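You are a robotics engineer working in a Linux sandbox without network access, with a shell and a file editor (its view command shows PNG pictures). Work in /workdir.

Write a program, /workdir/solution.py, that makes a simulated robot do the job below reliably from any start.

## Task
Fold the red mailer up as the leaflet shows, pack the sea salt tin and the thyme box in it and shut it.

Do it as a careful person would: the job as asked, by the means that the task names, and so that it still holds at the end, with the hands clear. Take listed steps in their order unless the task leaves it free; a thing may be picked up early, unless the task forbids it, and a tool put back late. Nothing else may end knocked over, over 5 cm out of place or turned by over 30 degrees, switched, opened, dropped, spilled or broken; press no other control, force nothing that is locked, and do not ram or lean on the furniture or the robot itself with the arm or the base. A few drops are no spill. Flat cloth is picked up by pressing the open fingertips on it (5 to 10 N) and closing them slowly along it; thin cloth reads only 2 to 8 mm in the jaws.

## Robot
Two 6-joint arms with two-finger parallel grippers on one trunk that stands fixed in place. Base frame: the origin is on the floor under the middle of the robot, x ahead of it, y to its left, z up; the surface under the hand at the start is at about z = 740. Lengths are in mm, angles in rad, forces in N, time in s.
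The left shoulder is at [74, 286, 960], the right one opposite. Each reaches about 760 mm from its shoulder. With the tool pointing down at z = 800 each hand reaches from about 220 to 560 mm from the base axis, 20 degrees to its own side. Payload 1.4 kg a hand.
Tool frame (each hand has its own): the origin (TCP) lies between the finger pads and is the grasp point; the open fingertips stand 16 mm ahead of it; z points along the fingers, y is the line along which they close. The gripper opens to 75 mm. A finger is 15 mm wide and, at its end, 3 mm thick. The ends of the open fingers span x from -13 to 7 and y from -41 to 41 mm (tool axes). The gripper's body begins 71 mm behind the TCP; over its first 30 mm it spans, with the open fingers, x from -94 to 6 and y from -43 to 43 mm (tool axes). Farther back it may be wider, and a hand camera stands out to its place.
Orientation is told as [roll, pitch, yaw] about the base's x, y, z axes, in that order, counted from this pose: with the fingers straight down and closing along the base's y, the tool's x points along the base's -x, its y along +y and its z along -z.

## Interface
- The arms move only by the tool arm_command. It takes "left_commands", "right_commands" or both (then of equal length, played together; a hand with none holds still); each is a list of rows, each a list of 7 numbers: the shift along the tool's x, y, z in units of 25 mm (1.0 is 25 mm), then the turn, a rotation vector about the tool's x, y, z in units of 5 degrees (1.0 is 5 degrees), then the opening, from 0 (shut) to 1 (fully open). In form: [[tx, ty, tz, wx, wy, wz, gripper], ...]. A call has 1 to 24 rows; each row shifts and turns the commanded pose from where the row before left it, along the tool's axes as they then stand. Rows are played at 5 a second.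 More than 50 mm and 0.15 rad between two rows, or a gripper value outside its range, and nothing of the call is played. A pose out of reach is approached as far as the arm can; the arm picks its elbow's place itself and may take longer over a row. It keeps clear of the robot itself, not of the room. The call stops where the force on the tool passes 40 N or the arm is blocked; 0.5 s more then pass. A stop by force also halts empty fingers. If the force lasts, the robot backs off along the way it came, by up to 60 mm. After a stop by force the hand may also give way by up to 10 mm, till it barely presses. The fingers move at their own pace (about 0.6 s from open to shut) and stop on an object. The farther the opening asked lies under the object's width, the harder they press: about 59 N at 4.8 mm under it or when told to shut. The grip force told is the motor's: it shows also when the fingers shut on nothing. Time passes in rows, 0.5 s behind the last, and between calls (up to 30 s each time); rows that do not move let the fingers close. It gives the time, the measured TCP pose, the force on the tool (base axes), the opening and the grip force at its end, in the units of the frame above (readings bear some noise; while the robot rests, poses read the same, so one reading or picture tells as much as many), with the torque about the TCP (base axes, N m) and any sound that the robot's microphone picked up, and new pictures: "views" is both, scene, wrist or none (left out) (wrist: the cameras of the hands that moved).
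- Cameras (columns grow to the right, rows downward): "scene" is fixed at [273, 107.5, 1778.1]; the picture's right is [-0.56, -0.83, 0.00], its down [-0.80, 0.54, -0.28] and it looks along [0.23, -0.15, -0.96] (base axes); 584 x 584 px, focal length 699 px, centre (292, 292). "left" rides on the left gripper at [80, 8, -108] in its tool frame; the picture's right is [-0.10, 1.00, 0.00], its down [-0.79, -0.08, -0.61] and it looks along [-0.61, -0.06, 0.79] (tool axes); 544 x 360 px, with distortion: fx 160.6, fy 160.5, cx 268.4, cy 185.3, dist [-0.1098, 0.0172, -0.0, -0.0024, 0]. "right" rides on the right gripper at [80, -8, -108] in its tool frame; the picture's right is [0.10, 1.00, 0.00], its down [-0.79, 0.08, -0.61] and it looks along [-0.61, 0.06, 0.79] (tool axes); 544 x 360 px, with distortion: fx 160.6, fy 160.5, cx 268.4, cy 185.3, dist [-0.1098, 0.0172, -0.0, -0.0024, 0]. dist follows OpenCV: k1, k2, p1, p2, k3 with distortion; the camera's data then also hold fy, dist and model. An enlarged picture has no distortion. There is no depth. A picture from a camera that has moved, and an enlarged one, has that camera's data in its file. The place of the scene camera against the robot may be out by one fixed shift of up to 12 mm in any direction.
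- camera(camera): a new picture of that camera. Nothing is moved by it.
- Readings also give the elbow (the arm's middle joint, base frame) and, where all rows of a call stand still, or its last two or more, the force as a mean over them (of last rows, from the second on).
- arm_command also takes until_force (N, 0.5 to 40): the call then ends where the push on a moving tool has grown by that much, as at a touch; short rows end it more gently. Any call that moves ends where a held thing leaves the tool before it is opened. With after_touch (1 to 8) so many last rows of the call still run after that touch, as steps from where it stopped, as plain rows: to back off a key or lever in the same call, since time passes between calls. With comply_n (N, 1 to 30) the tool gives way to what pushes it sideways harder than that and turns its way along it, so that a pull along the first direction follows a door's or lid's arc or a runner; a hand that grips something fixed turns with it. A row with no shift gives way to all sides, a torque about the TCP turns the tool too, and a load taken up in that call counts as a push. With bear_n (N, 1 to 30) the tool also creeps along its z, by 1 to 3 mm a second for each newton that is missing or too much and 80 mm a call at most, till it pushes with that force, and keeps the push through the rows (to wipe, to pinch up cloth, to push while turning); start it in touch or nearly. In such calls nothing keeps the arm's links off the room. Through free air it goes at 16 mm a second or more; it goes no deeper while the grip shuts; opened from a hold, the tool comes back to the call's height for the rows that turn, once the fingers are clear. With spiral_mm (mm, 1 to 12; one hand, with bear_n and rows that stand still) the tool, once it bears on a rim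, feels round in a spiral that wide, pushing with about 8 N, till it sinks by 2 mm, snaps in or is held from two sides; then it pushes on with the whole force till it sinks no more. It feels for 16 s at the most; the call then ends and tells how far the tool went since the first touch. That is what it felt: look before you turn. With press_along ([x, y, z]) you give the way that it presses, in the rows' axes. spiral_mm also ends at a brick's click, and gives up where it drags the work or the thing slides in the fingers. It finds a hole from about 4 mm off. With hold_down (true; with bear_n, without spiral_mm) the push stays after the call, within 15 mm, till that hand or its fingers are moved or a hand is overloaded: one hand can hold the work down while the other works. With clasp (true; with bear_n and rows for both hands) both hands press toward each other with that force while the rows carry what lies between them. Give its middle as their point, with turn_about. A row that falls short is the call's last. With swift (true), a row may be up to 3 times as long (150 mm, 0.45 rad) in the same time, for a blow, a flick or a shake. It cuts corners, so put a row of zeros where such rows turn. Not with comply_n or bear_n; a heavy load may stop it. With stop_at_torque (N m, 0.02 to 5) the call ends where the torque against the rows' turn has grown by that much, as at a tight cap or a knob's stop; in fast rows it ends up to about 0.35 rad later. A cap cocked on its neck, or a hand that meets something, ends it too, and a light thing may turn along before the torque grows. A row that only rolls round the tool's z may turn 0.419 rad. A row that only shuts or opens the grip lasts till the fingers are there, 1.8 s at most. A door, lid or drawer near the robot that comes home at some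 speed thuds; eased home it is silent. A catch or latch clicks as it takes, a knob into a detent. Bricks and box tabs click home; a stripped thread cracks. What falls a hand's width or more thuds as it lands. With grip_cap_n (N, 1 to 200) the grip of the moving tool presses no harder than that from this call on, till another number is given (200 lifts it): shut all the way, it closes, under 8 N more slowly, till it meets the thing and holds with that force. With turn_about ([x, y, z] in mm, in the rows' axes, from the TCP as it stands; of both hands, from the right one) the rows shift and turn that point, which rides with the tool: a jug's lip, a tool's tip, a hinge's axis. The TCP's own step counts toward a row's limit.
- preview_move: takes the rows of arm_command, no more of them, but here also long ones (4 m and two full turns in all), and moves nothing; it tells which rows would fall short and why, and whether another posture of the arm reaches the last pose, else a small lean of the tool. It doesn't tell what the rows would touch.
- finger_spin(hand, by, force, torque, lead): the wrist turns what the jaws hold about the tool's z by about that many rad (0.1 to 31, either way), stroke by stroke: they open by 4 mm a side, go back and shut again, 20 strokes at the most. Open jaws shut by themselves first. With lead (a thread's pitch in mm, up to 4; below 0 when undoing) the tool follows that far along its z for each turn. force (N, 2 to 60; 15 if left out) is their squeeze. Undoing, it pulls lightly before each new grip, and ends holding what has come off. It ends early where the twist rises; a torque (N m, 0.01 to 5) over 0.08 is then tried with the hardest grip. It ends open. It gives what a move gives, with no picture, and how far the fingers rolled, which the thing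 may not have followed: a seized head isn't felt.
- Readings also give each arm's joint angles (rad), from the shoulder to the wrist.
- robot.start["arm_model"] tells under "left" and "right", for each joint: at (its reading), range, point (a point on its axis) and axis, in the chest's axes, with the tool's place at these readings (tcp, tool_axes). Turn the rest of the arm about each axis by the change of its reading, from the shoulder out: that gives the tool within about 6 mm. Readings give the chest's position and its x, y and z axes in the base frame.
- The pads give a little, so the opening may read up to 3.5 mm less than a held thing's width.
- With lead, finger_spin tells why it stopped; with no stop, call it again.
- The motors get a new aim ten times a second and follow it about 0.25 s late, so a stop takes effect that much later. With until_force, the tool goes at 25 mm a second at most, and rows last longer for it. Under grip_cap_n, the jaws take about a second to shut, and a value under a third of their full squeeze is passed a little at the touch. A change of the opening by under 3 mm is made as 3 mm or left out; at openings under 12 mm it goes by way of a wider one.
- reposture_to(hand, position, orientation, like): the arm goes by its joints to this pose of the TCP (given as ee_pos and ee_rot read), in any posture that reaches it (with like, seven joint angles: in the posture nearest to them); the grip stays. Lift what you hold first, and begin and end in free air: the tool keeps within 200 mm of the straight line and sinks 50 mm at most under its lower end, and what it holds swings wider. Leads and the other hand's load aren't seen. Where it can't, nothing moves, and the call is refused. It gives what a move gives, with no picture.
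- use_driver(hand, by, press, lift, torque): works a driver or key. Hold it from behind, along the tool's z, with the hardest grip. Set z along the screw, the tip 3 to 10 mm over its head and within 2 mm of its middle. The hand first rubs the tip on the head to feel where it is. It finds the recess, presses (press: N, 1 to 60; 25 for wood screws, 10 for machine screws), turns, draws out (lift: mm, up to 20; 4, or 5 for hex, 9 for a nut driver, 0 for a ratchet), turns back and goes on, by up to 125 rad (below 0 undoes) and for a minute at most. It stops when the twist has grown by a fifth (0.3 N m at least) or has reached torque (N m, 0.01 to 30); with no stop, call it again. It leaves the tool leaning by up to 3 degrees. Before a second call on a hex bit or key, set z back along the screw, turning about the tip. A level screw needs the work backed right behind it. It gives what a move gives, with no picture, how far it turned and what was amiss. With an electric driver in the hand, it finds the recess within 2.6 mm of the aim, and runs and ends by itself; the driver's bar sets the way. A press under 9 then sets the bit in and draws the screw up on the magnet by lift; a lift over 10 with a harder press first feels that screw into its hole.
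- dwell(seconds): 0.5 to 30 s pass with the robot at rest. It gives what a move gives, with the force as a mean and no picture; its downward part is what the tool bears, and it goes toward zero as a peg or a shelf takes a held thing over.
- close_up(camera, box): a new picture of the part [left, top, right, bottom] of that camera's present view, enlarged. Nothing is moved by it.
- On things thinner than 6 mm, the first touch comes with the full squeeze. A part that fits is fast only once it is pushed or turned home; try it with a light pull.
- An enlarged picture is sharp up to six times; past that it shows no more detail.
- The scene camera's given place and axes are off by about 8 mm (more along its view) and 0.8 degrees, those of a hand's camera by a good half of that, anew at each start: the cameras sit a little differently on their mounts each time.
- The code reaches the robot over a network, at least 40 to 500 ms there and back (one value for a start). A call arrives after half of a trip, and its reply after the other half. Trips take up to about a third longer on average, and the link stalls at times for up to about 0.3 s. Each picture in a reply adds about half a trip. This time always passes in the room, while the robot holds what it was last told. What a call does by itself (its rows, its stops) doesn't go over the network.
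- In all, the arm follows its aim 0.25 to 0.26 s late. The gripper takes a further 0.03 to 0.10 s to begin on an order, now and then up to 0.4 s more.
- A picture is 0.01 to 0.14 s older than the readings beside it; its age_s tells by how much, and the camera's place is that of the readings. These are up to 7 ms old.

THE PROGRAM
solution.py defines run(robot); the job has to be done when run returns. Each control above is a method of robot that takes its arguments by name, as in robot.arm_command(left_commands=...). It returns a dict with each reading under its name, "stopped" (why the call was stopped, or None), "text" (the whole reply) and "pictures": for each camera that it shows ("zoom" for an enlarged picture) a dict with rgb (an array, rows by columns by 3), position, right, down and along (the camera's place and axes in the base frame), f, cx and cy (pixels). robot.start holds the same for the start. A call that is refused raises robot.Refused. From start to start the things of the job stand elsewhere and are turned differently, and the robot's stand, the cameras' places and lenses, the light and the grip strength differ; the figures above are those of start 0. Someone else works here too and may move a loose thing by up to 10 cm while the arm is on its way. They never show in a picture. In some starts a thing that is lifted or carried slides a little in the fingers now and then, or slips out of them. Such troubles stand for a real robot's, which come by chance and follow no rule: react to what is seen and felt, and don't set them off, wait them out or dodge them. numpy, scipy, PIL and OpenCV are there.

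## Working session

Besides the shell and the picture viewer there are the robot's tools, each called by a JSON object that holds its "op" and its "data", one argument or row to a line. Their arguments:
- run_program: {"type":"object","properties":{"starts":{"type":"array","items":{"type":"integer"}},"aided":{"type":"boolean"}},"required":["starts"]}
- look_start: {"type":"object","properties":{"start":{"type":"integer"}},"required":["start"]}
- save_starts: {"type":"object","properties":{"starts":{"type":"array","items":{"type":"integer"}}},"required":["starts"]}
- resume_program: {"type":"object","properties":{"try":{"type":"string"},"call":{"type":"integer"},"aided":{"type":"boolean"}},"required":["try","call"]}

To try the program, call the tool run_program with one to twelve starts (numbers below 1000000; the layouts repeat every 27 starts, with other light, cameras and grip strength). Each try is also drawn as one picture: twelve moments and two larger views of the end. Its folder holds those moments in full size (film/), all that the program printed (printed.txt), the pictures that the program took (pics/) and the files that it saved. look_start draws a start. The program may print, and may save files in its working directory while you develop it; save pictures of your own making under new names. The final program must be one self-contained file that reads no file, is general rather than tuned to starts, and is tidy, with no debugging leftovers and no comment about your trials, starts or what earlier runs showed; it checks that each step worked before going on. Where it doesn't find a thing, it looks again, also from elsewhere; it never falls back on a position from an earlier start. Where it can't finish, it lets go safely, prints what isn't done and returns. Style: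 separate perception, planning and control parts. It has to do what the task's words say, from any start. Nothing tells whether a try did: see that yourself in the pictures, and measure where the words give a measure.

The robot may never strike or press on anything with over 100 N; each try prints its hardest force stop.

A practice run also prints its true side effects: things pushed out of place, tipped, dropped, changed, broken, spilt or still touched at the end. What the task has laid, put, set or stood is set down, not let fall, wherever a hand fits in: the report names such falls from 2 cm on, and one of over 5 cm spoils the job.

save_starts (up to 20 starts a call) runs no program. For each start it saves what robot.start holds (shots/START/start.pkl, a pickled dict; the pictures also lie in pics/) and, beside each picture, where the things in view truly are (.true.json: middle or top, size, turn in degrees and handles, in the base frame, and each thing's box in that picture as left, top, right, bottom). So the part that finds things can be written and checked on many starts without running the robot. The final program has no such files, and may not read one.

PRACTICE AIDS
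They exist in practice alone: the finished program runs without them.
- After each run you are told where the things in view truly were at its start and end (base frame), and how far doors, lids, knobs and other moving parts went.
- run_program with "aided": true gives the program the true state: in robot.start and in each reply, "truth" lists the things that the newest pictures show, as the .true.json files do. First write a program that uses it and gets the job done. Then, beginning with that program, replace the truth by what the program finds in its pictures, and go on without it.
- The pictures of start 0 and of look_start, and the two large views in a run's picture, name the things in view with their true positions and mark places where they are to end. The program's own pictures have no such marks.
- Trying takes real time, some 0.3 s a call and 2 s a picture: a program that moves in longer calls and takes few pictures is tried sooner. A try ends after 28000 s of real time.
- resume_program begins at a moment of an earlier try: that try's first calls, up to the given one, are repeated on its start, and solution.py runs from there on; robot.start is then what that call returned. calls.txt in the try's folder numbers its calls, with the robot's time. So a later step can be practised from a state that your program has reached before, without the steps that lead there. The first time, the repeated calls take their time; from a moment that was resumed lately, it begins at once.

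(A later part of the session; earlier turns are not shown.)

{"op": "run_program", "data": {
  "starts": [17,18,19,20,24,25,26,8,13,2],
  "aided": true
}}

```text
start 17: the program ran to its end; ended at 1005 s after 597 calls; force stops 0; side effects: none; picture: runs/071_start17/film.png
truly, at the start (base frame, mm): red mailer middle [489.0, -61.0, 741.0], turned -118.0 degrees; sea salt tin middle [580.0, 221.0, 749.0], turned -113.0 degrees; red mailer inside top [493.0, -62.0, 743.0], turned -118.0 degrees; thyme box middle [562.0, -411.0, 749.0], turned 65.0 degrees; grooved side middle [389.0, -555.0, 764.0], turned 90.0 degrees; grooved side middle [460.0, -555.0, 764.0], turned -90.0 degrees; red mailer front wall middle [416.0, -22.0, 741.0], turned to 0.0 degrees (shut 90.0, open 0.0); red mailer left front ear middle [468.0, 73.0, 741.0], turned to -0.0 degrees (shut 90.0, open 0.0); red mailer right front ear middle [366.0, -117.0, 741.0], turned to -0.0 degrees (shut 90.0, open 0.0); red mailer left outer wall middle [545.0, 44.0, 741.0], turned to -0.0 degrees (shut 90.0, open 0.0); red mailer left wall top middle [561.0, 74.0, 741.0], turned to 0.0 degrees (shut 90.0, open 0.0); carved tile middle [549.0, -540.0, 748.0], turned -96.0 degrees; red mailer left inner wall middle [577.0, 104.0, 741.0], turned to 0.0 degrees (shut 90.0, open 0.0); carved tile middle [549.0, -620.0, 748.0], turned -86.0 degrees; red mailer right outer wall middle [433.0, -166.0, 741.0], turned to -0.0 degrees (shut 90.0, open 0.0); red mailer right wall top middle [417.0, -195.0, 741.0], turned to 0.0 degrees (shut 90.0, open 0.0)
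truly, at the end (base frame, mm): red mailer middle [427.0, 1.0, 741.0], turned -91.0 degrees; sea salt tin middle [431.0, 37.0, 752.0], turned 178.0 degrees; thyme box middle [430.0, -31.0, 752.0], turned 1.0 degrees; red mailer right wall top middle [426.0, -84.0, 802.0], turned to 93.6 degrees (shut 90.0, open 0.0); red mailer left wall top middle [428.0, 87.0, 802.0], turned to 93.0 degrees (shut 90.0, open 0.0); red mailer right outer wall middle [426.0, -87.0, 772.0], turned to 89.6 degrees (shut 90.0, open 0.0); red mailer left outer wall middle [428.0, 90.0, 772.0], turned to 89.6 degrees (shut 90.0, open 0.0); red mailer right inner wall middle [426.0, -80.0, 772.0], turned to 85.7 degrees (shut 90.0, open 0.0); red mailer left inner wall middle [428.0, 83.0, 772.0], turned to 86.3 degrees (shut 90.0, open 0.0); red mailer left lid wing middle [429.0, 78.0, 778.0], turned to 92.1 degrees (shut 90.0, open 0.0); red mailer right lid wing middle [428.0, -74.0, 778.0], turned to 94.5 degrees (shut 90.0, open 0.0); red mailer left front ear middle [398.0, 87.0, 771.0], turned to 89.5 degrees (shut 90.0, open 0.0); red mailer lid middle [428.0, 1.0, 800.0], turned to 91.5 degrees (shut 90.0, open 0.0); red mailer back wall middle [479.0, 1.0, 772.0], turned to 91.1 degrees (shut 90.0, open 0.0); red mailer tuck flap middle [377.0, 2.0, 771.0], turned to 88.1 degrees (shut 90.0, open 0.0); red mailer front wall middle [374.0, 2.0, 772.0], turned to 89.3 degrees (shut 90.0, open 0.0)
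truly, parts that move: red mailer front wall turns from 90 (shut) to 0 (open) degrees: 0 at the start, 0 to 146.9 on the way, 89.3 at the end; red mailer left front ear turns from 90 (shut) to 0 (open) degrees: -0 at the start, -24.5 to 151.8 on the way, 89.5 at the end; red mailer right front ear turns from 90 (shut) to 0 (open) degrees: -0 at the start, -24.5 to 156.4 on the way, 89.5 at the end; red mailer left outer wall turns from 90 (shut) to 0 (open) degrees: -0 at the start, -0.1 to 90.4 on the way, 89.6 at the end; red mailer left wall top turns from 90 (shut) to 0 (open) degrees: 0 at the start, 0 to 98.3 on the way, 93 at the end; red mailer left inner wall turns from 90 (shut) to 0 (open) degrees: 0 at the start, 0 to 111.1 on the way, 86.3 at the end; red mailer right outer wall turns from 90 (shut) to 0 (open) degrees: -0 at the start, -0.2 to 90.5 on the way, 89.6 at the end; red mailer right wall top turns from 90 (shut) to 0 (open) degrees: 0 at the start, -0.1 to 98.2 on the way, 93.6 at the end
cal0.96 | DONE n=597

start 18: the program ran to its end; ended at 1177 s after 660 calls; force stops 0; side effects: none; picture: runs/071_start18/film.png
truly, at the start (base frame, mm): red mailer middle [487.0, -63.0, 741.0], turned 30.0 degrees; sea salt tin middle [613.0, 326.0, 749.0], turned -63.0 degrees; red mailer inside top [485.0, -60.0, 743.0], turned 30.0 degrees; thyme box middle [685.0, -188.0, 749.0], turned 160.0 degrees; grooved side middle [389.0, -505.0, 764.0], turned 90.0 degrees; grooved side middle [460.0, -505.0, 764.0], turned -90.0 degrees; bamboo tray middle [500.0, 580.0, 750.0], turned -90.0 degrees; carved tile middle [549.0, -490.0, 748.0], turned -96.0 degrees; carved tile middle [549.0, -570.0, 748.0], turned -86.0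 degrees; marble mold base middle [520.0, -760.0, 758.0], turned -90.0 degrees; carved tile middle [629.0, -530.0, 748.0], turned -88.0 degrees; red mailer left front ear middle [434.0, -188.0, 741.0], turned to -0.0 degrees (shut 90.0, open 0.0); red mailer left inner wall middle [326.0, -156.0, 741.0], turned to 0.0 degrees (shut 90.0, open 0.0); red mailer tuck flap middle [367.0, 147.0, 741.0], turned to -0.0 degrees (shut 90.0, open 0.0); red mailer left wall top middle [355.0, -139.0, 741.0], turned to -0.0 degrees (shut 90.0, open 0.0)
truly, at the end (base frame, mm): red mailer middle [421.0, -1.0, 741.0], turned -91.0 degrees; red mailer left wall top middle [422.0, 85.0, 802.0], turned to 93.5 degrees (shut 90.0, open 0.0); red mailer right wall top middle [420.0, -86.0, 802.0], turned to 92.7 degrees (shut 90.0, open 0.0); red mailer left outer wall middle [422.0, 88.0, 772.0], turned to 89.6 degrees (shut 90.0, open 0.0); red mailer right outer wall middle [420.0, -89.0, 772.0], turned to 89.6 degrees (shut 90.0, open 0.0); red mailer left inner wall middle [422.0, 81.0, 772.0], turned to 85.8 degrees (shut 90.0, open 0.0); red mailer left lid wing middle [423.0, 75.0, 778.0], turned to 94.1 degrees (shut 90.0, open 0.0); red mailer right inner wall middle [420.0, -82.0, 772.0], turned to 86.6 degrees (shut 90.0, open 0.0); red mailer left front ear middle [392.0, 85.0, 771.0], turned to 89.5 degrees (shut 90.0, open 0.0); red mailer right lid wing middle [421.0, -77.0, 778.0], turned to 92.8 degrees (shut 90.0, open 0.0); red mailer lid middle [421.0, -1.0, 800.0], turned to 91.5 degrees (shut 90.0, open 0.0); red mailer back wall middle [473.0, -1.0, 772.0], turned to 91.1 degrees (shut 90.0, open 0.0); red mailer tuck flap middle [371.0, 0.0, 771.0], turned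 to 88.1 degrees (shut 90.0, open 0.0); red mailer front wall middle [368.0, 0.0, 772.0], turned to 89.3 degrees (shut 90.0, open 0.0); grooved side middle [460.0, -505.0, 764.0], turned -90.0 degrees; grooved side middle [389.0, -505.0, 764.0], turned 90.0 degrees
truly, parts that move: red mailer left front ear turns from 90 (shut) to 0 (open) degrees: -0 at the start, -25.1 to 152.7 on the way, 89.5 at the end; red mailer left inner wall turns from 90 (shut) to 0 (open) degrees: 0 at the start, 0 to 110.2 on the way, 85.8 at the end; red mailer tuck flap turns from 90 (shut) to 0 (open) degrees: -0 at the start, -0 to 122.5 on the way, 88.1 at the end; red mailer left wall top turns from 90 (shut) to 0 (open) degrees: -0 at the start, -0 to 98.3 on the way, 93.5 at the end; red mailer left outer wall turns from 90 (shut) to 0 (open) degrees: -0 at the start, -0.1 to 90.3 on the way, 89.6 at the end; red mailer right lid wing turns from 90 (shut) to 0 (open) degrees: 0 at the start, -0.1 to 167.7 on the way, 92.8 at the end; red mailer back wall turns from 90 (shut) to 0 (open) degrees: -0 at the start, -0 to 147.1 on the way, 91.1 at the end; red mailer lid turns from 90 (shut) to 0 (open) degrees: -0 at the start, -36.3 to 91.5 on the way, 91.5 at the end
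cal0.94 | DONE n=660

start 19: the program ran to its end; ended at 1272 s after 714 calls; force stops 2, the hardest at 40 N; side effects: none; picture: runs/071_start19/film.png
truly, at the start (base frame, mm): red mailer middle [400.0, -76.0, 741.0], turned -119.0 degrees; sea salt tin middle [403.0, 192.0, 749.0], turned 45.0 degrees; red mailer inside top [404.0, -78.0, 743.0], turned -119.0 degrees; thyme box middle [528.0, -396.0, 749.0], turned -40.0 degrees; red mailer left front ear middle [380.0, 58.0, 741.0], turned to -0.0 degrees (shut 90.0, open 0.0); red mailer front wall middle [328.0, -37.0, 741.0], turned to 0.0 degrees (shut 90.0, open 0.0); red mailer left outer wall middle [457.0, 28.0, 741.0], turned to -0.0 degrees (shut 90.0, open 0.0); red mailer left wall top middle [473.0, 58.0, 741.0], turned to 0.0 degrees (shut 90.0, open 0.0); red mailer left inner wall middle [489.0, 87.0, 741.0], turned to 0.0 degrees (shut 90.0, open 0.0); grooved side middle [339.0, -655.0, 764.0], turned 90.0 degrees; red mailer right front ear middle [277.0, -132.0, 741.0], turned to -0.0 degrees (shut 90.0, open 0.0); red mailer left back ear middle [524.0, -20.0, 741.0], turned to 0.0 degrees (shut 90.0, open 0.0); red mailer back wall middle [473.0, -116.0, 741.0], turned to -0.0 degrees (shut 90.0, open 0.0); grooved side middle [410.0, -655.0, 764.0], turned -90.0 degrees; red mailer right outer wall middle [343.0, -181.0, 741.0], turned to -0.0 degrees (shut 90.0, open 0.0); red mailer right inner wall middle [311.0, -240.0, 741.0], turned to 0.0 degrees (shut 90.0, open 0.0)
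truly, at the end (base frame, mm): red mailer middle [428.0, 3.0, 741.0], turned -88.0 degrees; sea salt tin middle [433.0, 38.0, 752.0], turned 2.0 degrees; thyme box middle [427.0, -32.0, 752.0], turned 3.0 degrees; red mailer left wall top middle [424.0, 88.0, 802.0], turned to 93.0 degrees (shut 90.0, open 0.0); red mailer right wall top middle [431.0, -82.0, 802.0], turned to 93.5 degrees (shut 90.0, open 0.0); red mailer left outer wall middle [424.0, 92.0, 772.0], turned to 89.6 degrees (shut 90.0, open 0.0); red mailer right outer wall middle [431.0, -85.0, 772.0], turned to 89.6 degrees (shut 90.0, open 0.0); red mailer left inner wall middle [424.0, 85.0, 772.0], turned to 86.3 degrees (shut 90.0, open 0.0); red mailer right inner wall middle [431.0, -78.0, 772.0], turned to 85.9 degrees (shut 90.0, open 0.0); red mailer left lid wing middle [426.0, 78.0, 778.0], turned to 94.9 degrees (shut 90.0, open 0.0); red mailer right lid wing middle [432.0, -70.0, 778.0], turned to 98.5 degrees (shut 90.0, open 0.0); red mailer left front ear middle [395.0, 87.0, 771.0], turned to 89.5 degrees (shut 90.0, open 0.0); bamboo tray middle [450.0, 430.0, 750.0], turned -90.0 degrees; red mailer lid middle [428.0, 3.0, 800.0], turned to 91.5 degrees (shut 90.0, open 0.0); red mailer back wall middle [480.0, 5.0, 772.0], turned to 91.1 degrees (shut 90.0, open 0.0); red mailer tuck flap middle [378.0, 1.0, 771.0], turned to 88.1 degrees (shut 90.0, open 0.0)
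truly, parts that move: red mailer left front ear turns from 90 (shut) to 0 (open) degrees: -0 at the start, -23.6 to 159.9 on the way, 89.5 at the end; red mailer front wall turns from 90 (shut) to 0 (open) degrees: 0 at the start, 0 to 146.6 on the way, 89.3 at the end; red mailer left outer wall turns from 90 (shut) to 0 (open) degrees: -0 at the start, -0.1 to 90.5 on the way, 89.6 at the end; red mailer left wall top turns from 90 (shut) to 0 (open) degrees: 0 at the start, -0.7 to 98.3 on the way, 93 at the end; red mailer left inner wall turns from 90 (shut) to 0 (open) degrees: 0 at the start, -0.7 to 110.8 on the way, 86.3 at the end; red mailer right front ear turns from 90 (shut) to 0 (open) degrees: -0 at the start, -23.6 to 147.5 on the way, 89.5 at the end; red mailer left back ear turns from 90 (shut) to 0 (open) degrees: 0 at the start, -31.3 to 160.5 on the way, 89.5 at the end; red mailer back wall turns from 90 (shut) to 0 (open) degrees: -0 at the start, -0 to 147.8 on the way, 91.1 at the end
cal0.97 | 5!flip:stopped in row 11 (left hand): the force on the tool passed  | 5#2 | 6#2 | 6#3 | 6!flip:stopped in row 6 (left hand): the force on the tool passed i | 6#4 | DONE n=714

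start 20: the program ran to its end; ended at 1396 s after 719 calls; force stops 2, the hardest at 63 N; side effects: none; picture: runs/071_start20/film.png
truly, at the start (base frame, mm): red mailer middle [374.0, -174.0, 741.0], turned 34.0 degrees; sea salt tin middle [592.0, 112.0, 749.0], turned 168.0 degrees; red mailer inside top [372.0, -171.0, 743.0], turned 34.0 degrees; thyme box middle [488.0, -400.0, 749.0], turned 105.0 degrees; grooved side middle [339.0, -655.0, 764.0], turned 90.0 degrees; grooved side middle [410.0, -655.0, 764.0], turned -90.0 degrees; bamboo tray middle [450.0, 430.0, 750.0], turned -90.0 degrees; carved tile middle [499.0, -640.0, 748.0], turned -96.0 degrees; carved tile middle [499.0, -720.0, 748.0], turned -86.0 degrees; red mailer left front ear middle [330.0, -302.0, 741.0], turned to -0.0 degrees (shut 90.0, open 0.0); red mailer left inner wall middle [220.0, -279.0, 741.0], turned to -0.0 degrees (shut 90.0, open 0.0); red mailer left wall top middle [247.0, -260.0, 741.0], turned to -0.0 degrees (shut 90.0, open 0.0); carved tile middle [579.0, -680.0, 748.0], turned -88.0 degrees; red mailer left outer wall middle [275.0, -241.0, 741.0], turned to -0.0 degrees (shut 90.0, open 0.0); red mailer tuck flap middle [238.0, 26.0, 741.0], turned to -0.0 degrees (shut 90.0, open 0.0); red mailer right lid wing middle [364.0, 18.0, 741.0], turned to 0.0 degrees (shut 90.0, open 0.0)
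truly, at the end (base frame, mm): red mailer middle [440.0, -5.0, 741.0], turned -91.0 degrees; sea salt tin middle [448.0, 7.0, 752.0], turned -179.0 degrees; red mailer inside top [444.0, -5.0, 743.0], turned -91.0 degrees; thyme box middle [445.0, -43.0, 752.0], turned -179.0 degrees; red mailer left wall top middle [441.0, 80.0, 802.0], turned to 93.6 degrees (shut 90.0, open 0.0); red mailer right wall top middle [439.0, -90.0, 802.0], turned to 93.5 degrees (shut 90.0, open 0.0); red mailer left outer wall middle [441.0, 83.0, 772.0], turned to 89.6 degrees (shut 90.0, open 0.0); red mailer left inner wall middle [441.0, 76.0, 772.0], turned to 85.7 degrees (shut 90.0, open 0.0); red mailer left lid wing middle [442.0, 67.0, 779.0], turned to 103.2 degrees (shut 90.0, open 0.0); red mailer left front ear middle [411.0, 80.0, 771.0], turned to 89.5 degrees (shut 90.0, open 0.0); red mailer right outer wall middle [439.0, -94.0, 772.0], turned to 89.6 degrees (shut 90.0, open 0.0); red mailer right lid wing middle [441.0, -80.0, 778.0], turned to 95.5 degrees (shut 90.0, open 0.0); red mailer right inner wall middle [439.0, -87.0, 772.0], turned to 85.8 degrees (shut 90.0, open 0.0); red mailer lid middle [441.0, -5.0, 800.0], turned to 91.5 degrees (shut 90.0, open 0.0); red mailer back wall middle [492.0, -6.0, 772.0], turned to 91.1 degrees (shut 90.0, open 0.0); bamboo tray middle [450.0, 430.0, 750.0], turned -90.0 degrees
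truly, parts that move: red mailer left front ear turns from 90 (shut) to 0 (open) degrees: -0 at the start, -27.8 to 151.9 on the way, 89.5 at the end; red mailer left inner wall turns from 90 (shut) to 0 (open) degrees: -0 at the start, -0 to 110.7 on the way, 85.7 at the end; red mailer left wall top turns from 90 (shut) to 0 (open) degrees: -0 at the start, -0.6 to 98.2 on the way, 93.6 at the end; red mailer left outer wall turns from 90 (shut) to 0 (open) degrees: -0 at the start, -0.1 to 90.4 on the way, 89.6 at the end; red mailer tuck flap turns from 90 (shut) to 0 (open) degrees: -0 at the start, -0 to 115.5 on the way, 88.1 at the end; red mailer right lid wing turns from 90 (shut) to 0 (open) degrees: 0 at the start, -0.2 to 167.2 on the way, 95.5 at the end; red mailer front wall turns from 90 (shut) to 0 (open) degrees: -0 at the start, -0 to 148.2 on the way, 89.3 at the end; red mailer left back ear turns from 90 (shut) to 0 (open) degrees: 0 at the start, -34.9 to 162.1 on the way, 89.5 at the end
cal0.94 | 4!flip:stopped in row 8 (right hand): the force on the tool passed  | 20#2 | 22#2 | DONE n=719

start 24: the program ran to its end; ended at 1309 s after 662 calls; force stops 0; side effects: none; picture: runs/071_start24/film.png
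truly, at the start (base frame, mm): red mailer middle [482.0, 37.0, 741.0], turned 113.0 degrees; sea salt tin middle [328.0, 293.0, 749.0], turned -7.0 degrees; red mailer inside top [478.0, 35.0, 743.0], turned 113.0 degrees; thyme box middle [429.0, -250.0, 749.0], turned -127.0 degrees; grooved side middle [339.0, -455.0, 764.0], turned 90.0 degrees; grooved side middle [410.0, -455.0, 764.0], turned -90.0 degrees; red mailer right back ear middle [365.0, 105.0, 741.0], turned to 0.0 degrees (shut 90.0, open 0.0); red mailer right lid wing middle [292.0, 65.0, 741.0], turned to 0.0 degrees (shut 90.0, open 0.0); red mailer right inner wall middle [410.0, 208.0, 741.0], turned to 0.0 degrees (shut 90.0, open 0.0); red mailer right wall top middle [423.0, 178.0, 741.0], turned to 0.0 degrees (shut 90.0, open 0.0); red mailer right outer wall middle [436.0, 146.0, 741.0], turned to -0.0 degrees (shut 90.0, open 0.0); carved tile middle [499.0, -440.0, 748.0], turned -96.0 degrees; carved tile middle [499.0, -520.0, 748.0], turned -86.0 degrees; red mailer back wall middle [405.0, 4.0, 741.0], turned to -0.0 degrees (shut 90.0, open 0.0); red mailer lid middle [330.0, -27.0, 741.0], turned to -0.0 degrees (shut 90.0, open 0.0); red mailer tuck flap middle [259.0, -57.0, 741.0], turned to -0.0 degrees (shut 90.0, open 0.0)
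truly, at the end (base frame, mm): red mailer middle [426.0, 2.0, 741.0], turned -91.0 degrees; sea salt tin middle [432.0, 38.0, 752.0], turned -1.0 degrees; thyme box middle [431.0, -31.0, 752.0], turned 179.0 degrees; red mailer left wall top middle [428.0, 87.0, 802.0], turned to 93.7 degrees (shut 90.0, open 0.0); red mailer right wall top middle [424.0, -83.0, 802.0], turned to 92.7 degrees (shut 90.0, open 0.0); red mailer left outer wall middle [428.0, 91.0, 772.0], turned to 89.6 degrees (shut 90.0, open 0.0); red mailer right outer wall middle [424.0, -86.0, 772.0], turned to 89.6 degrees (shut 90.0, open 0.0); red mailer left inner wall middle [428.0, 84.0, 772.0], turned to 85.6 degrees (shut 90.0, open 0.0); red mailer left lid wing middle [429.0, 77.0, 778.0], turned to 95.8 degrees (shut 90.0, open 0.0); red mailer left front ear middle [398.0, 88.0, 771.0], turned to 89.5 degrees (shut 90.0, open 0.0); red mailer right inner wall middle [424.0, -79.0, 772.0], turned to 86.6 degrees (shut 90.0, open 0.0); red mailer right lid wing middle [425.0, -73.0, 778.0], turned to 94.1 degrees (shut 90.0, open 0.0); carved tile middle [499.0, -440.0, 748.0], turned -96.0 degrees; grooved side middle [410.0, -455.0, 764.0], turned -90.0 degrees; red mailer lid middle [427.0, 2.0, 800.0], turned to 91.5 degrees (shut 90.0, open 0.0); red mailer back wall middle [478.0, 1.0, 772.0], turned to 91.1 degrees (shut 90.0, open 0.0)
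truly, parts that move: red mailer right back ear turns from 90 (shut) to 0 (open) degrees: 0 at the start, -26.9 to 154.1 on the way, 89.5 at the end; red mailer right lid wing turns from 90 (shut) to 0 (open) degrees: 0 at the start, -0.1 to 168.7 on the way, 94.1 at the end; red mailer right inner wall turns from 90 (shut) to 0 (open) degrees: 0 at the start, 0 to 111.8 on the way, 86.6 at the end; red mailer right wall top turns from 90 (shut) to 0 (open) degrees: 0 at the start, -0.2 to 98.1 on the way, 92.7 at the end; red mailer right outer wall turns from 90 (shut) to 0 (open) degrees: -0 at the start, -0.3 to 90.4 on the way, 89.6 at the end; red mailer back wall turns from 90 (shut) to 0 (open) degrees: -0 at the start, -0 to 146 on the way, 91.1 at the end; red mailer lid turns from 90 (shut) to 0 (open) degrees: -0 at the start, -35.1 to 91.5 on the way, 91.5 at the end; red mailer tuck flap turns from 90 (shut) to 0 (open) degrees: -0 at the start, -0 to 128.8 on the way, 88.1 at the end
cal0.96 | 18!pick:the thyme box has moved | 18#2 | DONE n=662

start 25: the program ran to its end; ended at 408 s after 232 calls; force stops 0; side effects: none; picture: runs/071_start25/film.png
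truly, at the start (base frame, mm): red mailer middle [424.0, -32.0, 741.0], turned -123.0 degrees; sea salt tin middle [586.0, 257.0, 749.0], turned -84.0 degrees; red mailer inside top [427.0, -34.0, 743.0], turned -123.0 degrees; thyme box middle [586.0, -309.0, 749.0], turned 10.0 degrees; grooved side middle [339.0, -505.0, 764.0], turned 90.0 degrees; bamboo tray middle [450.0, 580.0, 750.0], turned -90.0 degrees; grooved side middle [410.0, -505.0, 764.0], turned -90.0 degrees; carved tile middle [499.0, -490.0, 748.0], turned -96.0 degrees; carved tile middle [499.0, -570.0, 748.0], turned -86.0 degrees; red mailer right inner wall middle [322.0, -187.0, 741.0], turned to 0.0 degrees (shut 90.0, open 0.0); carved tile middle [579.0, -530.0, 748.0], turned -88.0 degrees; red mailer right wall top middle [340.0, -160.0, 741.0], turned to 0.0 degrees (shut 90.0, open 0.0); marble mold base middle [470.0, -760.0, 758.0], turned -90.0 degrees; red mailer right back ear middle [433.0, -167.0, 741.0], turned to 0.0 degrees (shut 90.0, open 0.0); red mailer right outer wall middle [358.0, -131.0, 741.0], turned to -0.0 degrees (shut 90.0, open 0.0); red mailer right lid wing middle [507.0, -205.0, 741.0], turned to 0.0 degrees (shut 90.0, open 0.0)
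truly, at the end (base frame, mm): red mailer middle [366.0, 21.0, 741.0], turned -128.0 degrees; sea salt tin middle [586.0, 257.0, 749.0], turned -84.0 degrees; red mailer inside top [369.0, 19.0, 743.0], turned -128.0 degrees; thyme box middle [586.0, -309.0, 749.0], turned 10.0 degrees; red mailer right lid wing middle [354.0, -95.0, 853.0], turned to 1.4 degrees (shut 90.0, open 0.0); red mailer left front ear middle [384.0, 144.0, 770.0], turned to -11.6 degrees (shut 90.0, open 0.0); red mailer right back ear middle [347.0, -100.0, 770.0], turned to -10.9 degrees (shut 90.0, open 0.0); red mailer left inner wall middle [479.0, 167.0, 751.0], turned to 18.6 degrees (shut 90.0, open 0.0); red mailer left wall top middle [460.0, 142.0, 742.0], turned to -0.1 degrees (shut 90.0, open 0.0); red mailer left outer wall middle [439.0, 115.0, 742.0], turned to 0.0 degrees (shut 90.0, open 0.0); red mailer lid middle [415.0, -16.0, 853.0], turned to -0.4 degrees (shut 90.0, open 0.0); red mailer tuck flap middle [420.0, -20.0, 931.0], turned to 0.0 degrees (shut 90.0, open 0.0); red mailer left lid wing middle [476.0, 62.0, 853.0], turned to -0.9 degrees (shut 90.0, open 0.0); red mailer right inner wall middle [254.0, -125.0, 752.0], turned to 20.1 degrees (shut 90.0, open 0.0); red mailer right wall top middle [273.0, -100.0, 742.0], turned to -0.1 degrees (shut 90.0, open 0.0); red mailer left back ear middle [479.0, 70.0, 770.0], turned to -10.9 degrees (shut 90.0, open 0.0)
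truly, parts that move: red mailer right inner wall turns from 90 (shut) to 0 (open) degrees: 0 at the start, 0 to 47.8 on the way, 20.1 at the end; red mailer right wall top turns from 90 (shut) to 0 (open) degrees: 0 at the start, -0.1 to 0.2 on the way, -0.1 at the end; red mailer right back ear turns from 90 (shut) to 0 (open) degrees: 0 at the start, -24.7 to 11.3 on the way, -10.9 at the end; red mailer right outer wall turns from 90 (shut) to 0 (open) degrees: -0 at the start, -0.1 to 1.1 on the way, 0 at the end; red mailer right lid wing turns from 90 (shut) to 0 (open) degrees: 0 at the start, 0 to 8.4 on the way, 1.4 at the end; red mailer front wall turns from 90 (shut) to 0 (open) degrees: 0 at the start, 0 to 147.2 on the way, 82.3 at the end; red mailer left front ear turns from 90 (shut) to 0 (open) degrees: -0 at the start, -25.3 to -0 on the way, -11.6 at the end; red mailer left outer wall turns from 90 (shut) to 0 (open) degrees: -0 at the start, -0.1 to 4.8 on the way, 0 at the end
cal0.97 | 9!hold_front:a pose was out of reach | 9#2 | 9!hold_front:a pose was out of reach | 9#3 | 9!hold_front:a pose was out of reach | 9#4 | 9!hold_front:a pose was out of reach | 9#5 | 9!hold_front:a pose was out of reach | FAILED 9 a pose was out of reach n=232

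start 26: the program ran to its end; ended at 1071 s after 579 calls; force stops 0; side effects: none; picture: runs/071_start26/film.png
truly, at the start (base frame, mm): red mailer middle [344.0, -24.0, 741.0], turned -56.0 degrees; sea salt tin middle [445.0, 256.0, 749.0], turned -143.0 degrees; red mailer inside top [348.0, -21.0, 743.0], turned -56.0 degrees; thyme box middle [366.0, -441.0, 749.0], turned -29.0 degrees; grooved side middle [289.0, -605.0, 764.0], turned 90.0 degrees; grooved side middle [360.0, -605.0, 764.0], turned -90.0 degrees; red mailer left back ear middle [352.0, 111.0, 741.0], turned to 0.0 degrees (shut 90.0, open 0.0); red mailer left outer wall middle [278.0, 75.0, 741.0], turned to -0.0 degrees (shut 90.0, open 0.0); red mailer left wall top middle [259.0, 103.0, 741.0], turned to 0.0 degrees (shut 90.0, open 0.0); red mailer left inner wall middle [241.0, 131.0, 741.0], turned to 0.0 degrees (shut 90.0, open 0.0); red mailer left lid wing middle [426.0, 150.0, 741.0], turned to 0.0 degrees (shut 90.0, open 0.0); red mailer left front ear middle [216.0, 21.0, 741.0], turned to -0.0 degrees (shut 90.0, open 0.0); red mailer back wall middle [413.0, 23.0, 741.0], turned to -0.0 degrees (shut 90.0, open 0.0); carved tile middle [449.0, -590.0, 748.0], turned -96.0 degrees; red mailer lid middle [481.0, 68.0, 741.0], turned to -0.0 degrees (shut 90.0, open 0.0); red mailer front wall middle [276.0, -70.0, 741.0], turned to 0.0 degrees (shut 90.0, open 0.0)
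truly, at the end (base frame, mm): red mailer middle [421.0, 7.0, 741.0], turned -89.0 degrees; sea salt tin middle [428.0, 43.0, 752.0], turned -179.0 degrees; red mailer right wall top middle [423.0, -78.0, 802.0], turned to 93.5 degrees (shut 90.0, open 0.0); red mailer left wall top middle [419.0, 92.0, 802.0], turned to 93.7 degrees (shut 90.0, open 0.0); red mailer right outer wall middle [423.0, -82.0, 772.0], turned to 89.6 degrees (shut 90.0, open 0.0); red mailer left outer wall middle [419.0, 96.0, 772.0], turned to 89.6 degrees (shut 90.0, open 0.0); red mailer right inner wall middle [423.0, -74.0, 772.0], turned to 85.8 degrees (shut 90.0, open 0.0); red mailer right lid wing middle [424.0, -69.0, 778.0], turned to 92.3 degrees (shut 90.0, open 0.0); red mailer left inner wall middle [419.0, 88.0, 772.0], turned to 85.7 degrees (shut 90.0, open 0.0); red mailer left lid wing middle [421.0, 82.0, 778.0], turned to 95.8 degrees (shut 90.0, open 0.0); red mailer left front ear middle [390.0, 91.0, 771.0], turned to 89.5 degrees (shut 90.0, open 0.0); red mailer lid middle [422.0, 7.0, 800.0], turned to 91.5 degrees (shut 90.0, open 0.0); red mailer back wall middle [473.0, 8.0, 772.0], turned to 91.1 degrees (shut 90.0, open 0.0); red mailer tuck flap middle [371.0, 6.0, 771.0], turned to 88.1 degrees (shut 90.0, open 0.0); red mailer front wall middle [368.0, 6.0, 772.0], turned to 89.3 degrees (shut 90.0, open 0.0); bamboo tray middle [400.0, 480.0, 750.0], turned -90.0 degrees
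truly, parts that move: red mailer left back ear turns from 90 (shut) to 0 (open) degrees: 0 at the start, -27.6 to 157.4 on the way, 89.5 at the end; red mailer left outer wall turns from 90 (shut) to 0 (open) degrees: -0 at the start, -0.2 to 90.4 on the way, 89.6 at the end; red mailer left wall top turns from 90 (shut) to 0 (open) degrees: 0 at the start, -0.6 to 98.3 on the way, 93.7 at the end; red mailer left inner wall turns from 90 (shut) to 0 (open) degrees: 0 at the start, 0 to 104.9 on the way, 85.7 at the end; red mailer left lid wing turns from 90 (shut) to 0 (open) degrees: 0 at the start, -13.8 to 162.6 on the way, 95.8 at the end; red mailer left front ear turns from 90 (shut) to 0 (open) degrees: -0 at the start, -25.3 to 150.4 on the way, 89.5 at the end; red mailer back wall turns from 90 (shut) to 0 (open) degrees: -0 at the start, -0 to 146.2 on the way, 91.1 at the end; red mailer lid turns from 90 (shut) to 0 (open) degrees: -0 at the start, -36.3 to 91.5 on the way, 91.5 at the end
cal0.96 | DONE n=579

start 8: the program ran to its end; ended at 1101 s after 606 calls; force stops 0; side effects: none; picture: runs/071_start8/film.png
truly, at the start (base frame, mm): red mailer middle [346.0, -27.0, 741.0], turned -136.0 degrees; sea salt tin middle [377.0, 183.0, 749.0], turned 9.0 degrees; red mailer inside top [349.0, -30.0, 743.0], turned -136.0 degrees; thyme box middle [410.0, -434.0, 749.0], turned 120.0 degrees; grooved side middle [289.0, -605.0, 764.0], turned 90.0 degrees; grooved side middle [360.0, -605.0, 764.0], turned -90.0 degrees; carved tile middle [449.0, -590.0, 748.0], turned -96.0 degrees; carved tile middle [449.0, -670.0, 748.0], turned -86.0 degrees; bamboo tray middle [400.0, 480.0, 750.0], turned -90.0 degrees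; carved tile middle [529.0, -630.0, 748.0], turned -88.0 degrees; marble mold base middle [420.0, -860.0, 758.0], turned -90.0 degrees; red mailer right lid wing middle [388.0, -215.0, 741.0], turned to 0.0 degrees (shut 90.0, open 0.0); red mailer left front ear middle [368.0, 107.0, 741.0], turned to -0.0 degrees (shut 90.0, open 0.0)
truly, at the end (base frame, mm): red mailer middle [418.0, 7.0, 741.0], turned -89.0 degrees; thyme box middle [421.0, -21.0, 752.0], turned 179.0 degrees; red mailer right wall top middle [419.0, -78.0, 802.0], turned to 93.5 degrees (shut 90.0, open 0.0); red mailer left wall top middle [417.0, 92.0, 802.0], turned to 93.4 degrees (shut 90.0, open 0.0); red mailer right outer wall middle [419.0, -81.0, 772.0], turned to 89.6 degrees (shut 90.0, open 0.0); red mailer left outer wall middle [417.0, 96.0, 772.0], turned to 89.6 degrees (shut 90.0, open 0.0); red mailer right inner wall middle [419.0, -74.0, 772.0], turned to 85.8 degrees (shut 90.0, open 0.0); red mailer left inner wall middle [417.0, 89.0, 772.0], turned to 86.0 degrees (shut 90.0, open 0.0); red mailer right lid wing middle [420.0, -68.0, 778.0], turned to 94.7 degrees (shut 90.0, open 0.0); red mailer left lid wing middle [419.0, 83.0, 778.0], turned to 94.2 degrees (shut 90.0, open 0.0); red mailer left front ear middle [387.0, 92.0, 771.0], turned to 89.5 degrees (shut 90.0, open 0.0); red mailer lid middle [419.0, 7.0, 800.0], turned to 91.5 degrees (shut 90.0, open 0.0); red mailer back wall middle [470.0, 8.0, 772.0], turned to 91.1 degrees (shut 90.0, open 0.0); bamboo tray middle [400.0, 480.0, 750.0], turned -90.0 degrees; red mailer tuck flap middle [368.0, 7.0, 771.0], turned to 88.1 degrees (shut 90.0, open 0.0); red mailer front wall middle [365.0, 7.0,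 772.0], turned to 89.3 degrees (shut 90.0, open 0.0)
truly, parts that move: red mailer right lid wing turns from 90 (shut) to 0 (open) degrees: 0 at the start, -0.1 to 172 on the way, 94.7 at the end; red mailer left front ear turns from 90 (shut) to 0 (open) degrees: -0 at the start, -24.9 to 151.9 on the way, 89.5 at the end; red mailer right back ear turns from 90 (shut) to 0 (open) degrees: 0 at the start, -20 to 154.4 on the way, 89.5 at the end; red mailer tuck flap turns from 90 (shut) to 0 (open) degrees: -0 at the start, -0.5 to 127.8 on the way, 88.1 at the end; red mailer right inner wall turns from 90 (shut) to 0 (open) degrees: 0 at the start, 0 to 111.7 on the way, 85.8 at the end; red mailer right wall top turns from 90 (shut) to 0 (open) degrees: 0 at the start, -0.2 to 96.2 on the way, 93.5 at the end; red mailer lid turns from 90 (shut) to 0 (open) degrees: -0 at the start, -37.4 to 91.5 on the way, 91.5 at the end; red mailer left outer wall turns from 90 (shut) to 0 (open) degrees: -0 at the start, -0 to 90.4 on the way, 89.6 at the end
cal0.94 | 18!pick:the thyme box has moved | 18#2 | DONE n=606

start 13: the program ran to its end; ended at 1075 s after 611 calls; force stops 0; side effects: none; picture: runs/071_start13/film.png
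truly, at the start (base frame, mm): red mailer middle [414.0, -38.0, 741.0], turned -59.0 degrees; sea salt tin middle [662.0, 226.0, 749.0], turned 129.0 degrees; red mailer inside top [418.0, -36.0, 743.0], turned -59.0 degrees; thyme box middle [504.0, -331.0, 749.0], turned -157.0 degrees; grooved side middle [390.0, -555.0, 764.0], turned 90.0 degrees; grooved side middle [460.0, -555.0, 764.0], turned -90.0 degrees; bamboo tray middle [499.0, 530.0, 750.0], turned -90.0 degrees; red mailer left inner wall middle [319.0, 122.0, 741.0], turned to 0.0 degrees (shut 90.0, open 0.0); carved tile middle [550.0, -540.0, 748.0], turned -96.0 degrees; red mailer left wall top middle [336.0, 94.0, 741.0], turned to 0.0 degrees (shut 90.0, open 0.0); carved tile middle [550.0, -620.0, 748.0], turned -86.0 degrees; red mailer right front ear middle [400.0, -172.0, 741.0], turned to -0.0 degrees (shut 90.0, open 0.0); red mailer left back ear middle [429.0, 97.0, 741.0], turned to 0.0 degrees (shut 90.0, open 0.0); red mailer left outer wall middle [353.0, 65.0, 741.0], turned to -0.0 degrees (shut 90.0, open 0.0); red mailer left lid wing middle [505.0, 132.0, 741.0], turned to 0.0 degrees (shut 90.0, open 0.0)
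truly, at the end (base frame, mm): red mailer middle [431.0, -2.0, 741.0], turned -91.0 degrees; sea salt tin middle [440.0, 31.0, 752.0], turned 179.0 degrees; red mailer inside top [435.0, -2.0, 743.0], turned -91.0 degrees; thyme box middle [436.0, -36.0, 752.0], turned 178.0 degrees; red mailer right wall top middle [430.0, -88.0, 802.0], turned to 92.7 degrees (shut 90.0, open 0.0); red mailer left wall top middle [432.0, 83.0, 802.0], turned to 93.0 degrees (shut 90.0, open 0.0); red mailer right outer wall middle [430.0, -91.0, 772.0], turned to 89.6 degrees (shut 90.0, open 0.0); red mailer left outer wall middle [432.0, 86.0, 772.0], turned to 89.6 degrees (shut 90.0, open 0.0); red mailer right inner wall middle [430.0, -84.0, 772.0], turned to 86.7 degrees (shut 90.0, open 0.0); red mailer right lid wing middle [432.0, -79.0, 778.0], turned to 91.8 degrees (shut 90.0, open 0.0); red mailer left inner wall middle [432.0, 79.0, 772.0], turned to 86.3 degrees (shut 90.0, open 0.0); red mailer left lid wing middle [433.0, 72.0, 778.0], turned to 95.9 degrees (shut 90.0, open 0.0); red mailer left front ear middle [402.0, 83.0, 771.0], turned to 89.5 degrees (shut 90.0, open 0.0); red mailer lid middle [432.0, -2.0, 800.0], turned to 91.5 degrees (shut 90.0, open 0.0); red mailer back wall middle [483.0, -3.0, 772.0], turned to 91.1 degrees (shut 90.0, open 0.0); red mailer tuck flap middle [381.0, -2.0, 771.0], turned to 88.1 degrees (shut 90.0, open 0.0)
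truly, parts that move: red mailer left inner wall turns from 90 (shut) to 0 (open) degrees: 0 at the start, 0 to 110.4 on the way, 86.3 at the end; red mailer left wall top turns from 90 (shut) to 0 (open) degrees: 0 at the start, -0.3 to 98.2 on the way, 93 at the end; red mailer right front ear turns from 90 (shut) to 0 (open) degrees: -0 at the start, -21.9 to 156.8 on the way, 89.5 at the end; red mailer left back ear turns from 90 (shut) to 0 (open) degrees: 0 at the start, -30.4 to 162.5 on the way, 89.5 at the end; red mailer left outer wall turns from 90 (shut) to 0 (open) degrees: -0 at the start, -0 to 90.4 on the way, 89.6 at the end; red mailer left lid wing turns from 90 (shut) to 0 (open) degrees: 0 at the start, -22.7 to 170.1 on the way, 95.9 at the end; red mailer right inner wall turns from 90 (shut) to 0 (open) degrees: 0 at the start, 0 to 110.6 on the way, 86.7 at the end; red mailer right wall top turns from 90 (shut) to 0 (open) degrees: 0 at the start, -0.2 to 98.2 on the way, 92.7 at the end
cal0.90 | 17!pick:the sea salt tin has moved | 17#2 | DONE n=611

start 2: the program ran to its end; ended at 1350 s after 622 calls; force stops 0; side effects: none; picture: runs/071_start2/film.png
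truly, at the start (base frame, mm): red mailer middle [312.0, -124.0, 741.0], turned -118.0 degrees; sea salt tin middle [503.0, 97.0, 749.0], turned -165.0 degrees; red mailer inside top [316.0, -126.0, 743.0], turned -118.0 degrees; thyme box middle [262.0, -390.0, 749.0], turned 76.0 degrees; bamboo tray middle [399.0, 430.0, 750.0], turned -90.0 degrees; red mailer right inner wall middle [223.0, -287.0, 741.0], turned to 0.0 degrees (shut 90.0, open 0.0); red mailer right wall top middle [239.0, -258.0, 741.0], turned to 0.0 degrees (shut 90.0, open 0.0); red mailer right outer wall middle [255.0, -229.0, 741.0], turned to -0.0 degrees (shut 90.0, open 0.0); red mailer right back ear middle [332.0, -258.0, 741.0], turned to 0.0 degrees (shut 90.0, open 0.0); red mailer right front ear middle [189.0, -180.0, 741.0], turned to -0.0 degrees (shut 90.0, open 0.0); red mailer right lid wing middle [409.0, -290.0, 741.0], turned to 0.0 degrees (shut 90.0, open 0.0); red mailer back wall middle [385.0, -164.0, 741.0], turned to -0.0 degrees (shut 90.0, open 0.0); red mailer front wall middle [240.0, -84.0, 741.0], turned to 0.0 degrees (shut 90.0, open 0.0); red mailer lid middle [457.0, -202.0, 741.0], turned to -0.0 degrees (shut 90.0, open 0.0); red mailer tuck flap middle [525.0, -239.0, 741.0], turned to -0.0 degrees (shut 90.0, open 0.0); red mailer left back ear middle [435.0, -68.0, 741.0], turned to 0.0 degrees (shut 90.0, open 0.0)
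truly, at the end (base frame, mm): red mailer middle [425.0, 2.0, 741.0], turned -89.0 degrees; sea salt tin middle [432.0, 35.0, 752.0], turned -179.0 degrees; red mailer inside top [429.0, 2.0, 743.0], turned -89.0 degrees; thyme box middle [431.0, -29.0, 752.0], turned 179.0 degrees; red mailer right wall top middle [427.0, -83.0, 802.0], turned to 92.7 degrees (shut 90.0, open 0.0); red mailer left wall top middle [424.0, 87.0, 802.0], turned to 90.7 degrees (shut 90.0, open 0.0); red mailer right outer wall middle [427.0, -86.0, 772.0], turned to 89.6 degrees (shut 90.0, open 0.0); red mailer left outer wall middle [424.0, 91.0, 772.0], turned to 89.5 degrees (shut 90.0, open 0.0); red mailer right inner wall middle [427.0, -79.0, 772.0], turned to 86.6 degrees (shut 90.0, open 0.0); red mailer right lid wing middle [428.0, -74.0, 778.0], turned to 92.8 degrees (shut 90.0, open 0.0); red mailer left inner wall middle [424.0, 84.0, 772.0], turned to 88.6 degrees (shut 90.0, open 0.0); red mailer right front ear middle [397.0, -83.0, 771.0], turned to 89.5 degrees (shut 90.0, open 0.0); red mailer left lid wing middle [425.0, 77.0, 778.0], turned to 94.9 degrees (shut 90.0, open 0.0); red mailer left front ear middle [394.0, 87.0, 771.0], turned to 89.4 degrees (shut 90.0, open 0.0); bamboo tray middle [399.0, 430.0, 750.0], turned -90.0 degrees; red mailer lid middle [426.0, 2.0, 800.0], turned to 91.5 degrees (shut 90.0, open 0.0)
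truly, parts that move: red mailer right inner wall turns from 90 (shut) to 0 (open) degrees: 0 at the start, 0 to 107.8 on the way, 86.6 at the end; red mailer right wall top turns from 90 (shut) to 0 (open) degrees: 0 at the start, -0.3 to 98 on the way, 92.7 at the end; red mailer right outer wall turns from 90 (shut) to 0 (open) degrees: -0 at the start, -0.3 to 90.5 on the way, 89.6 at the end; red mailer right back ear turns from 90 (shut) to 0 (open) degrees: 0 at the start, -24.6 to 157.9 on the way, 89.5 at the end; red mailer right front ear turns from 90 (shut) to 0 (open) degrees: -0 at the start, -24 to 155.3 on the way, 89.5 at the end; red mailer right lid wing turns from 90 (shut) to 0 (open) degrees: 0 at the start, -0.3 to 167.3 on the way, 92.8 at the end; red mailer back wall turns from 90 (shut) to 0 (open) degrees: -0 at the start, -0.1 to 145.2 on the way, 91.1 at the end; red mailer front wall turns from 90 (shut) to 0 (open) degrees: 0 at the start, 0 to 146.8 on the way, 89.3 at the end
cal0.93 | 5#2 | 5#3 | 18!pick:the thyme box has moved | 18#2 | DONE n=622
```

```bash
cd /workdir; cp -r src src_071; ./lg.py 071_start25 9 9 a | head -8 | cut -c1-330; grep bench runs/071_start25/log.txt; echo; ./lg.py 071_start19 5 6 a | cut -c1-200; echo;  ./lg.py 071_start20 4 4 a | cut -c1-250
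```

```text
171 hold_front:7 l m1,1,0 g34 F2,-7,1
174 L hold_front:7 s94 l82 r93 @365,24,-127 e0,0,0 Li=10(19)
177 hold_front:8 l m2,1,-2 g34 F0,-1,2 left hand out of reach, approached as far as the arm can: row 1 (row 1: joint 6 at its end (1 is at the shoulder); short by 10 mm and 0.017 rad)
177 ## 9!hold_front:a pose was out of reach
178 withdraw:10 l m2,0,-2 g54 F2,1,-3
179 withdraw:13 l m3,-1,-7 g0 F6,-6,-1
180 withdraw:10 r m-1,3,-4 g20 F3,-8,-4
181 withdraw:13 r m4,-6,-2 g0 F1,1,2
[43 61] bench 252.0 [390.   0.]

98 flip:3 r m-1,-1,0 g72 F0,1,3
101 L flip:3 s100 l95 r94 @388,-54,-112 e-1,0,0
102 flip:5 l m2,-2,1 g1 F-1,0,3
106 flip:7 r m0,0,1 g72 F4,-6,1
107 flip:9 r m-4,3,2 g72 F0,0,18
108 flip:10 r m-3,3,0 g58 F-1,5,22
109 flip:11 r m-6,-4,-8 g48 F-2,5,19
110 flip:12 r m0,-10,-29 g72 F0,0,2 stopped in row 11 (left hand): the force on the tool passed its limit at 40 N (the readings are from after the stop); the commanded pose is now the measured one
110 ## 5!flip:stopped in row 11 (left hand): the force on the tool passed
111 withdraw:10 l m-9,20,62 g20 F1,0,-2
112 withdraw:13 l m-10,12,31 g0 F-4,9,0
113 withdraw:10 r m-4,2,5 g75 F2,3,-4
114 withdraw:13 r m4,-1,0 g0 F2,-9,-1
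115 complete:10 l m-12,9,30 g0 F-3,7,-1 r m3,-3,2 g0 F0,-10,-2
118 L complete:10 s99 l97 r95 @386,-55,-113 e1,0,-1
118 ## 5#2
121 flip:3 r m0,1,0 g72 F5,-7,2
124 L flip:3 s99 l95 r96 @387,-55,-113 e1,0,-1
128 flip:5 l m-2,-1,-1 g0 F1,-2,3
129 flip:7 l m0,1,1 g0 F-1,1,17 r m0,1,0 g72 F4,-6,1
130 flip:9 r m-3,5,2 g72 F2,-4,18
131 flip:10 r m-3,5,0 g56 F0,2,24
132 flip:11 r m-6,1,-6 g54 F-3,3,23
133 flip:12 r m-4,11,9 g72 F4,-4,1
134 flip:15 l m-16,11,20 g0 F1,1,-4 r m3,-2,3 g19 F2,-9,-1
137 L flip:15 s98 l95 r92 @387,-54,-113 e0,0,0 bk=15(16)
141 flip:3 l m-2,1,-2 g72 F0,-1,3
144 L flip:3 s98 l98 r94 @387,-55,-113 e0,0,0
148 flip:7 l m-1,2,0 g72 F-2,9,-4
149 flip:9 l m5,0,1 g72 F-2,2,14
150 flip:10 l m5,0,1 g65 F-2,3,23
151 flip:11 l m39,2,0 g52 F-7,-9,9
152 flip:12 l m-6,17,45 g73 F0,10,-1
153 flip:15 l m-11,11,31 g43 F-4,9,-1 r m2,-1,3 g0 F2,-5,-1
156 L flip:15 s98 l96 r95 @374,-83,-111 e-1,0,-1
156 ## 6#2
160 bring_blank:9 l m1,1,-1 g0 F1,-3,4
163 L bring_blank:10 s100 l94 r97 @374,-83,-111 e-1,-1,-1
164 slide:9 l m-13,7,0 g0 F2,4,7 r m-8,8,2 g0 F8,-5,9
165 bring_blank:15 l m-9,9,33 g0 F-1,7,0 r m4,2,2 g0 F0,-8,0
168 L bring_blank:15 s99 l95 r91 @395,-53,-113 e0,0,0
172 flip:3 l m-1,1,-1 g73 F1,1,3
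175 L flip:3 s99 l99 r91 @395,-53,-113 e0,0,0
177 flip:7 l m-1,1,-1 g73 F0,-9,0
178 flip:9 l m4,1,1 g73 F-2,5,15
179 flip:10 l m2,0,1 g62 F-2,3,22
180 flip:11 l m39,1,-1 g51 F-6,-9,10
181 flip:12 l m-7,16,43 g73 F1,12,0
182 flip:15 l m-12,9,31 g41 F-2,5,-1 r m-1,0,4 g0 F3,-8,-1
185 L flip:15 s98 l96 r94 @385,-82,-110 e0,0,-1
185 ## 6#3
189 bring_blank:9 l m0,0,0 g0 F1,-7,3
192 L bring_blank:10 s100 l94 r94 @384,-82,-110 e0,0,0
193 slide:9 l m-9,2,0 g0 F5,4,8 r m-10,4,2 g0 F10,-3,11
194 bring_blank:15 l m-12,11,29 g0 F-3,9,0 r m4,1,3 g0 F1,-9,-1
197 L bring_blank:15 s99 l96 r95 @392,-52,-113 t19 e-1,-4,0 T18
201 flip:3 l m-1,1,0 g73 F1,-1,2
204 L flip:3 s98 l97 r95 @391,-52,-113 t9 e0,-1,-1 T9
207 flip:7 l m0,1,0 g73 F-1,7,-3
208 flip:9 l m5,2,2 g73 F0,0,2 stopped in row 6 (left hand): the force on the tool passed its limit at 40 N (the readings are from after the stop); the commanded pose is now the measured one
208 ## 6!flip:stopped in row 6 (left hand): the force on the tool passed i
209 withdraw:10 l m1,5,5 g73 F2,0,-3
210 withdraw:13 l m-2,-3,-1 g0 F-4,9,-1
211 withdraw:10 r m5,-8,8 g20 F-2,4,2
212 withdraw:13 r m3,-6,3 g0 F0,0,3
213 complete:10 l m0,-3,0 g0 F-4,8,0 r m2,-2,2 g0 F1,0,2
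216 L complete:10 s99 l95 r93 @391,-52,-112 e0,1,-1
216 ## 6#4
218 flip:3 l m0,-1,-1 g73 F1,-10,2
221 L flip:3 s99 l97 r94 @391,-52,-112 e0,1,0
225 flip:7 l m0,-3,-1 g73 F-1,-6,-1
226 flip:9 l m0,0,0 g73 F0,-1,16
227 flip:10 l m-1,1,1 g59 F-2,-3,26
228 flip:11 l m-1,-1,-3 g55 F-4,-3,24
229 flip:12 l m-6,0,2 g74 F2,11,-2
230 flip:15 l m-5,-1,-2 g47 F-3,8,0 r m2,-3,0 g0 F0,1,2
233 L flip:15 s98 l95 r91 @392,-50,-112 e0,1,-1 Li=22(20)

149 flip:3 r m0,0,1 g72 F-1,0,4
152 L flip:3 s98 l95 r95 @373,-56,-110 e-1,1,0
153 flip:7 r m0,0,1 g72 F0,-1,3
154 flip:9 r m-1,0,1 g72 F-2,-1,18
155 flip:10 r m-3,0,2 g65 F0,-3,23
156 flip:11 r m0,-5,3 g56 F-1,0,3 stopped in row 8 (right hand): the force on the tool passed its limit at 40 N (the readings are from after the stop); the commanded pose is now the measured one
156 ## 4!flip:stopped in row 8 (right hand): the force on the tool passed
157 withdraw:10 l m-2,6,-7 g20 F4,-7,-3
158 withdraw:13 l m1,-8,-6 g0 F-2,0,2
159 withdraw:10 r m0,3,1 g68 F-1,-2,-3
160 withdraw:13 r m-1,1,-2 g0 F0,-1,-4
161 complete:10 l m0,-2,-8 g0 F-2,1,2 r m0,2,-1 g0 F1,-1,-3
164 L complete:10 s99 l97 r97 @374,-56,-110 e-1,1,0 ft=20
```

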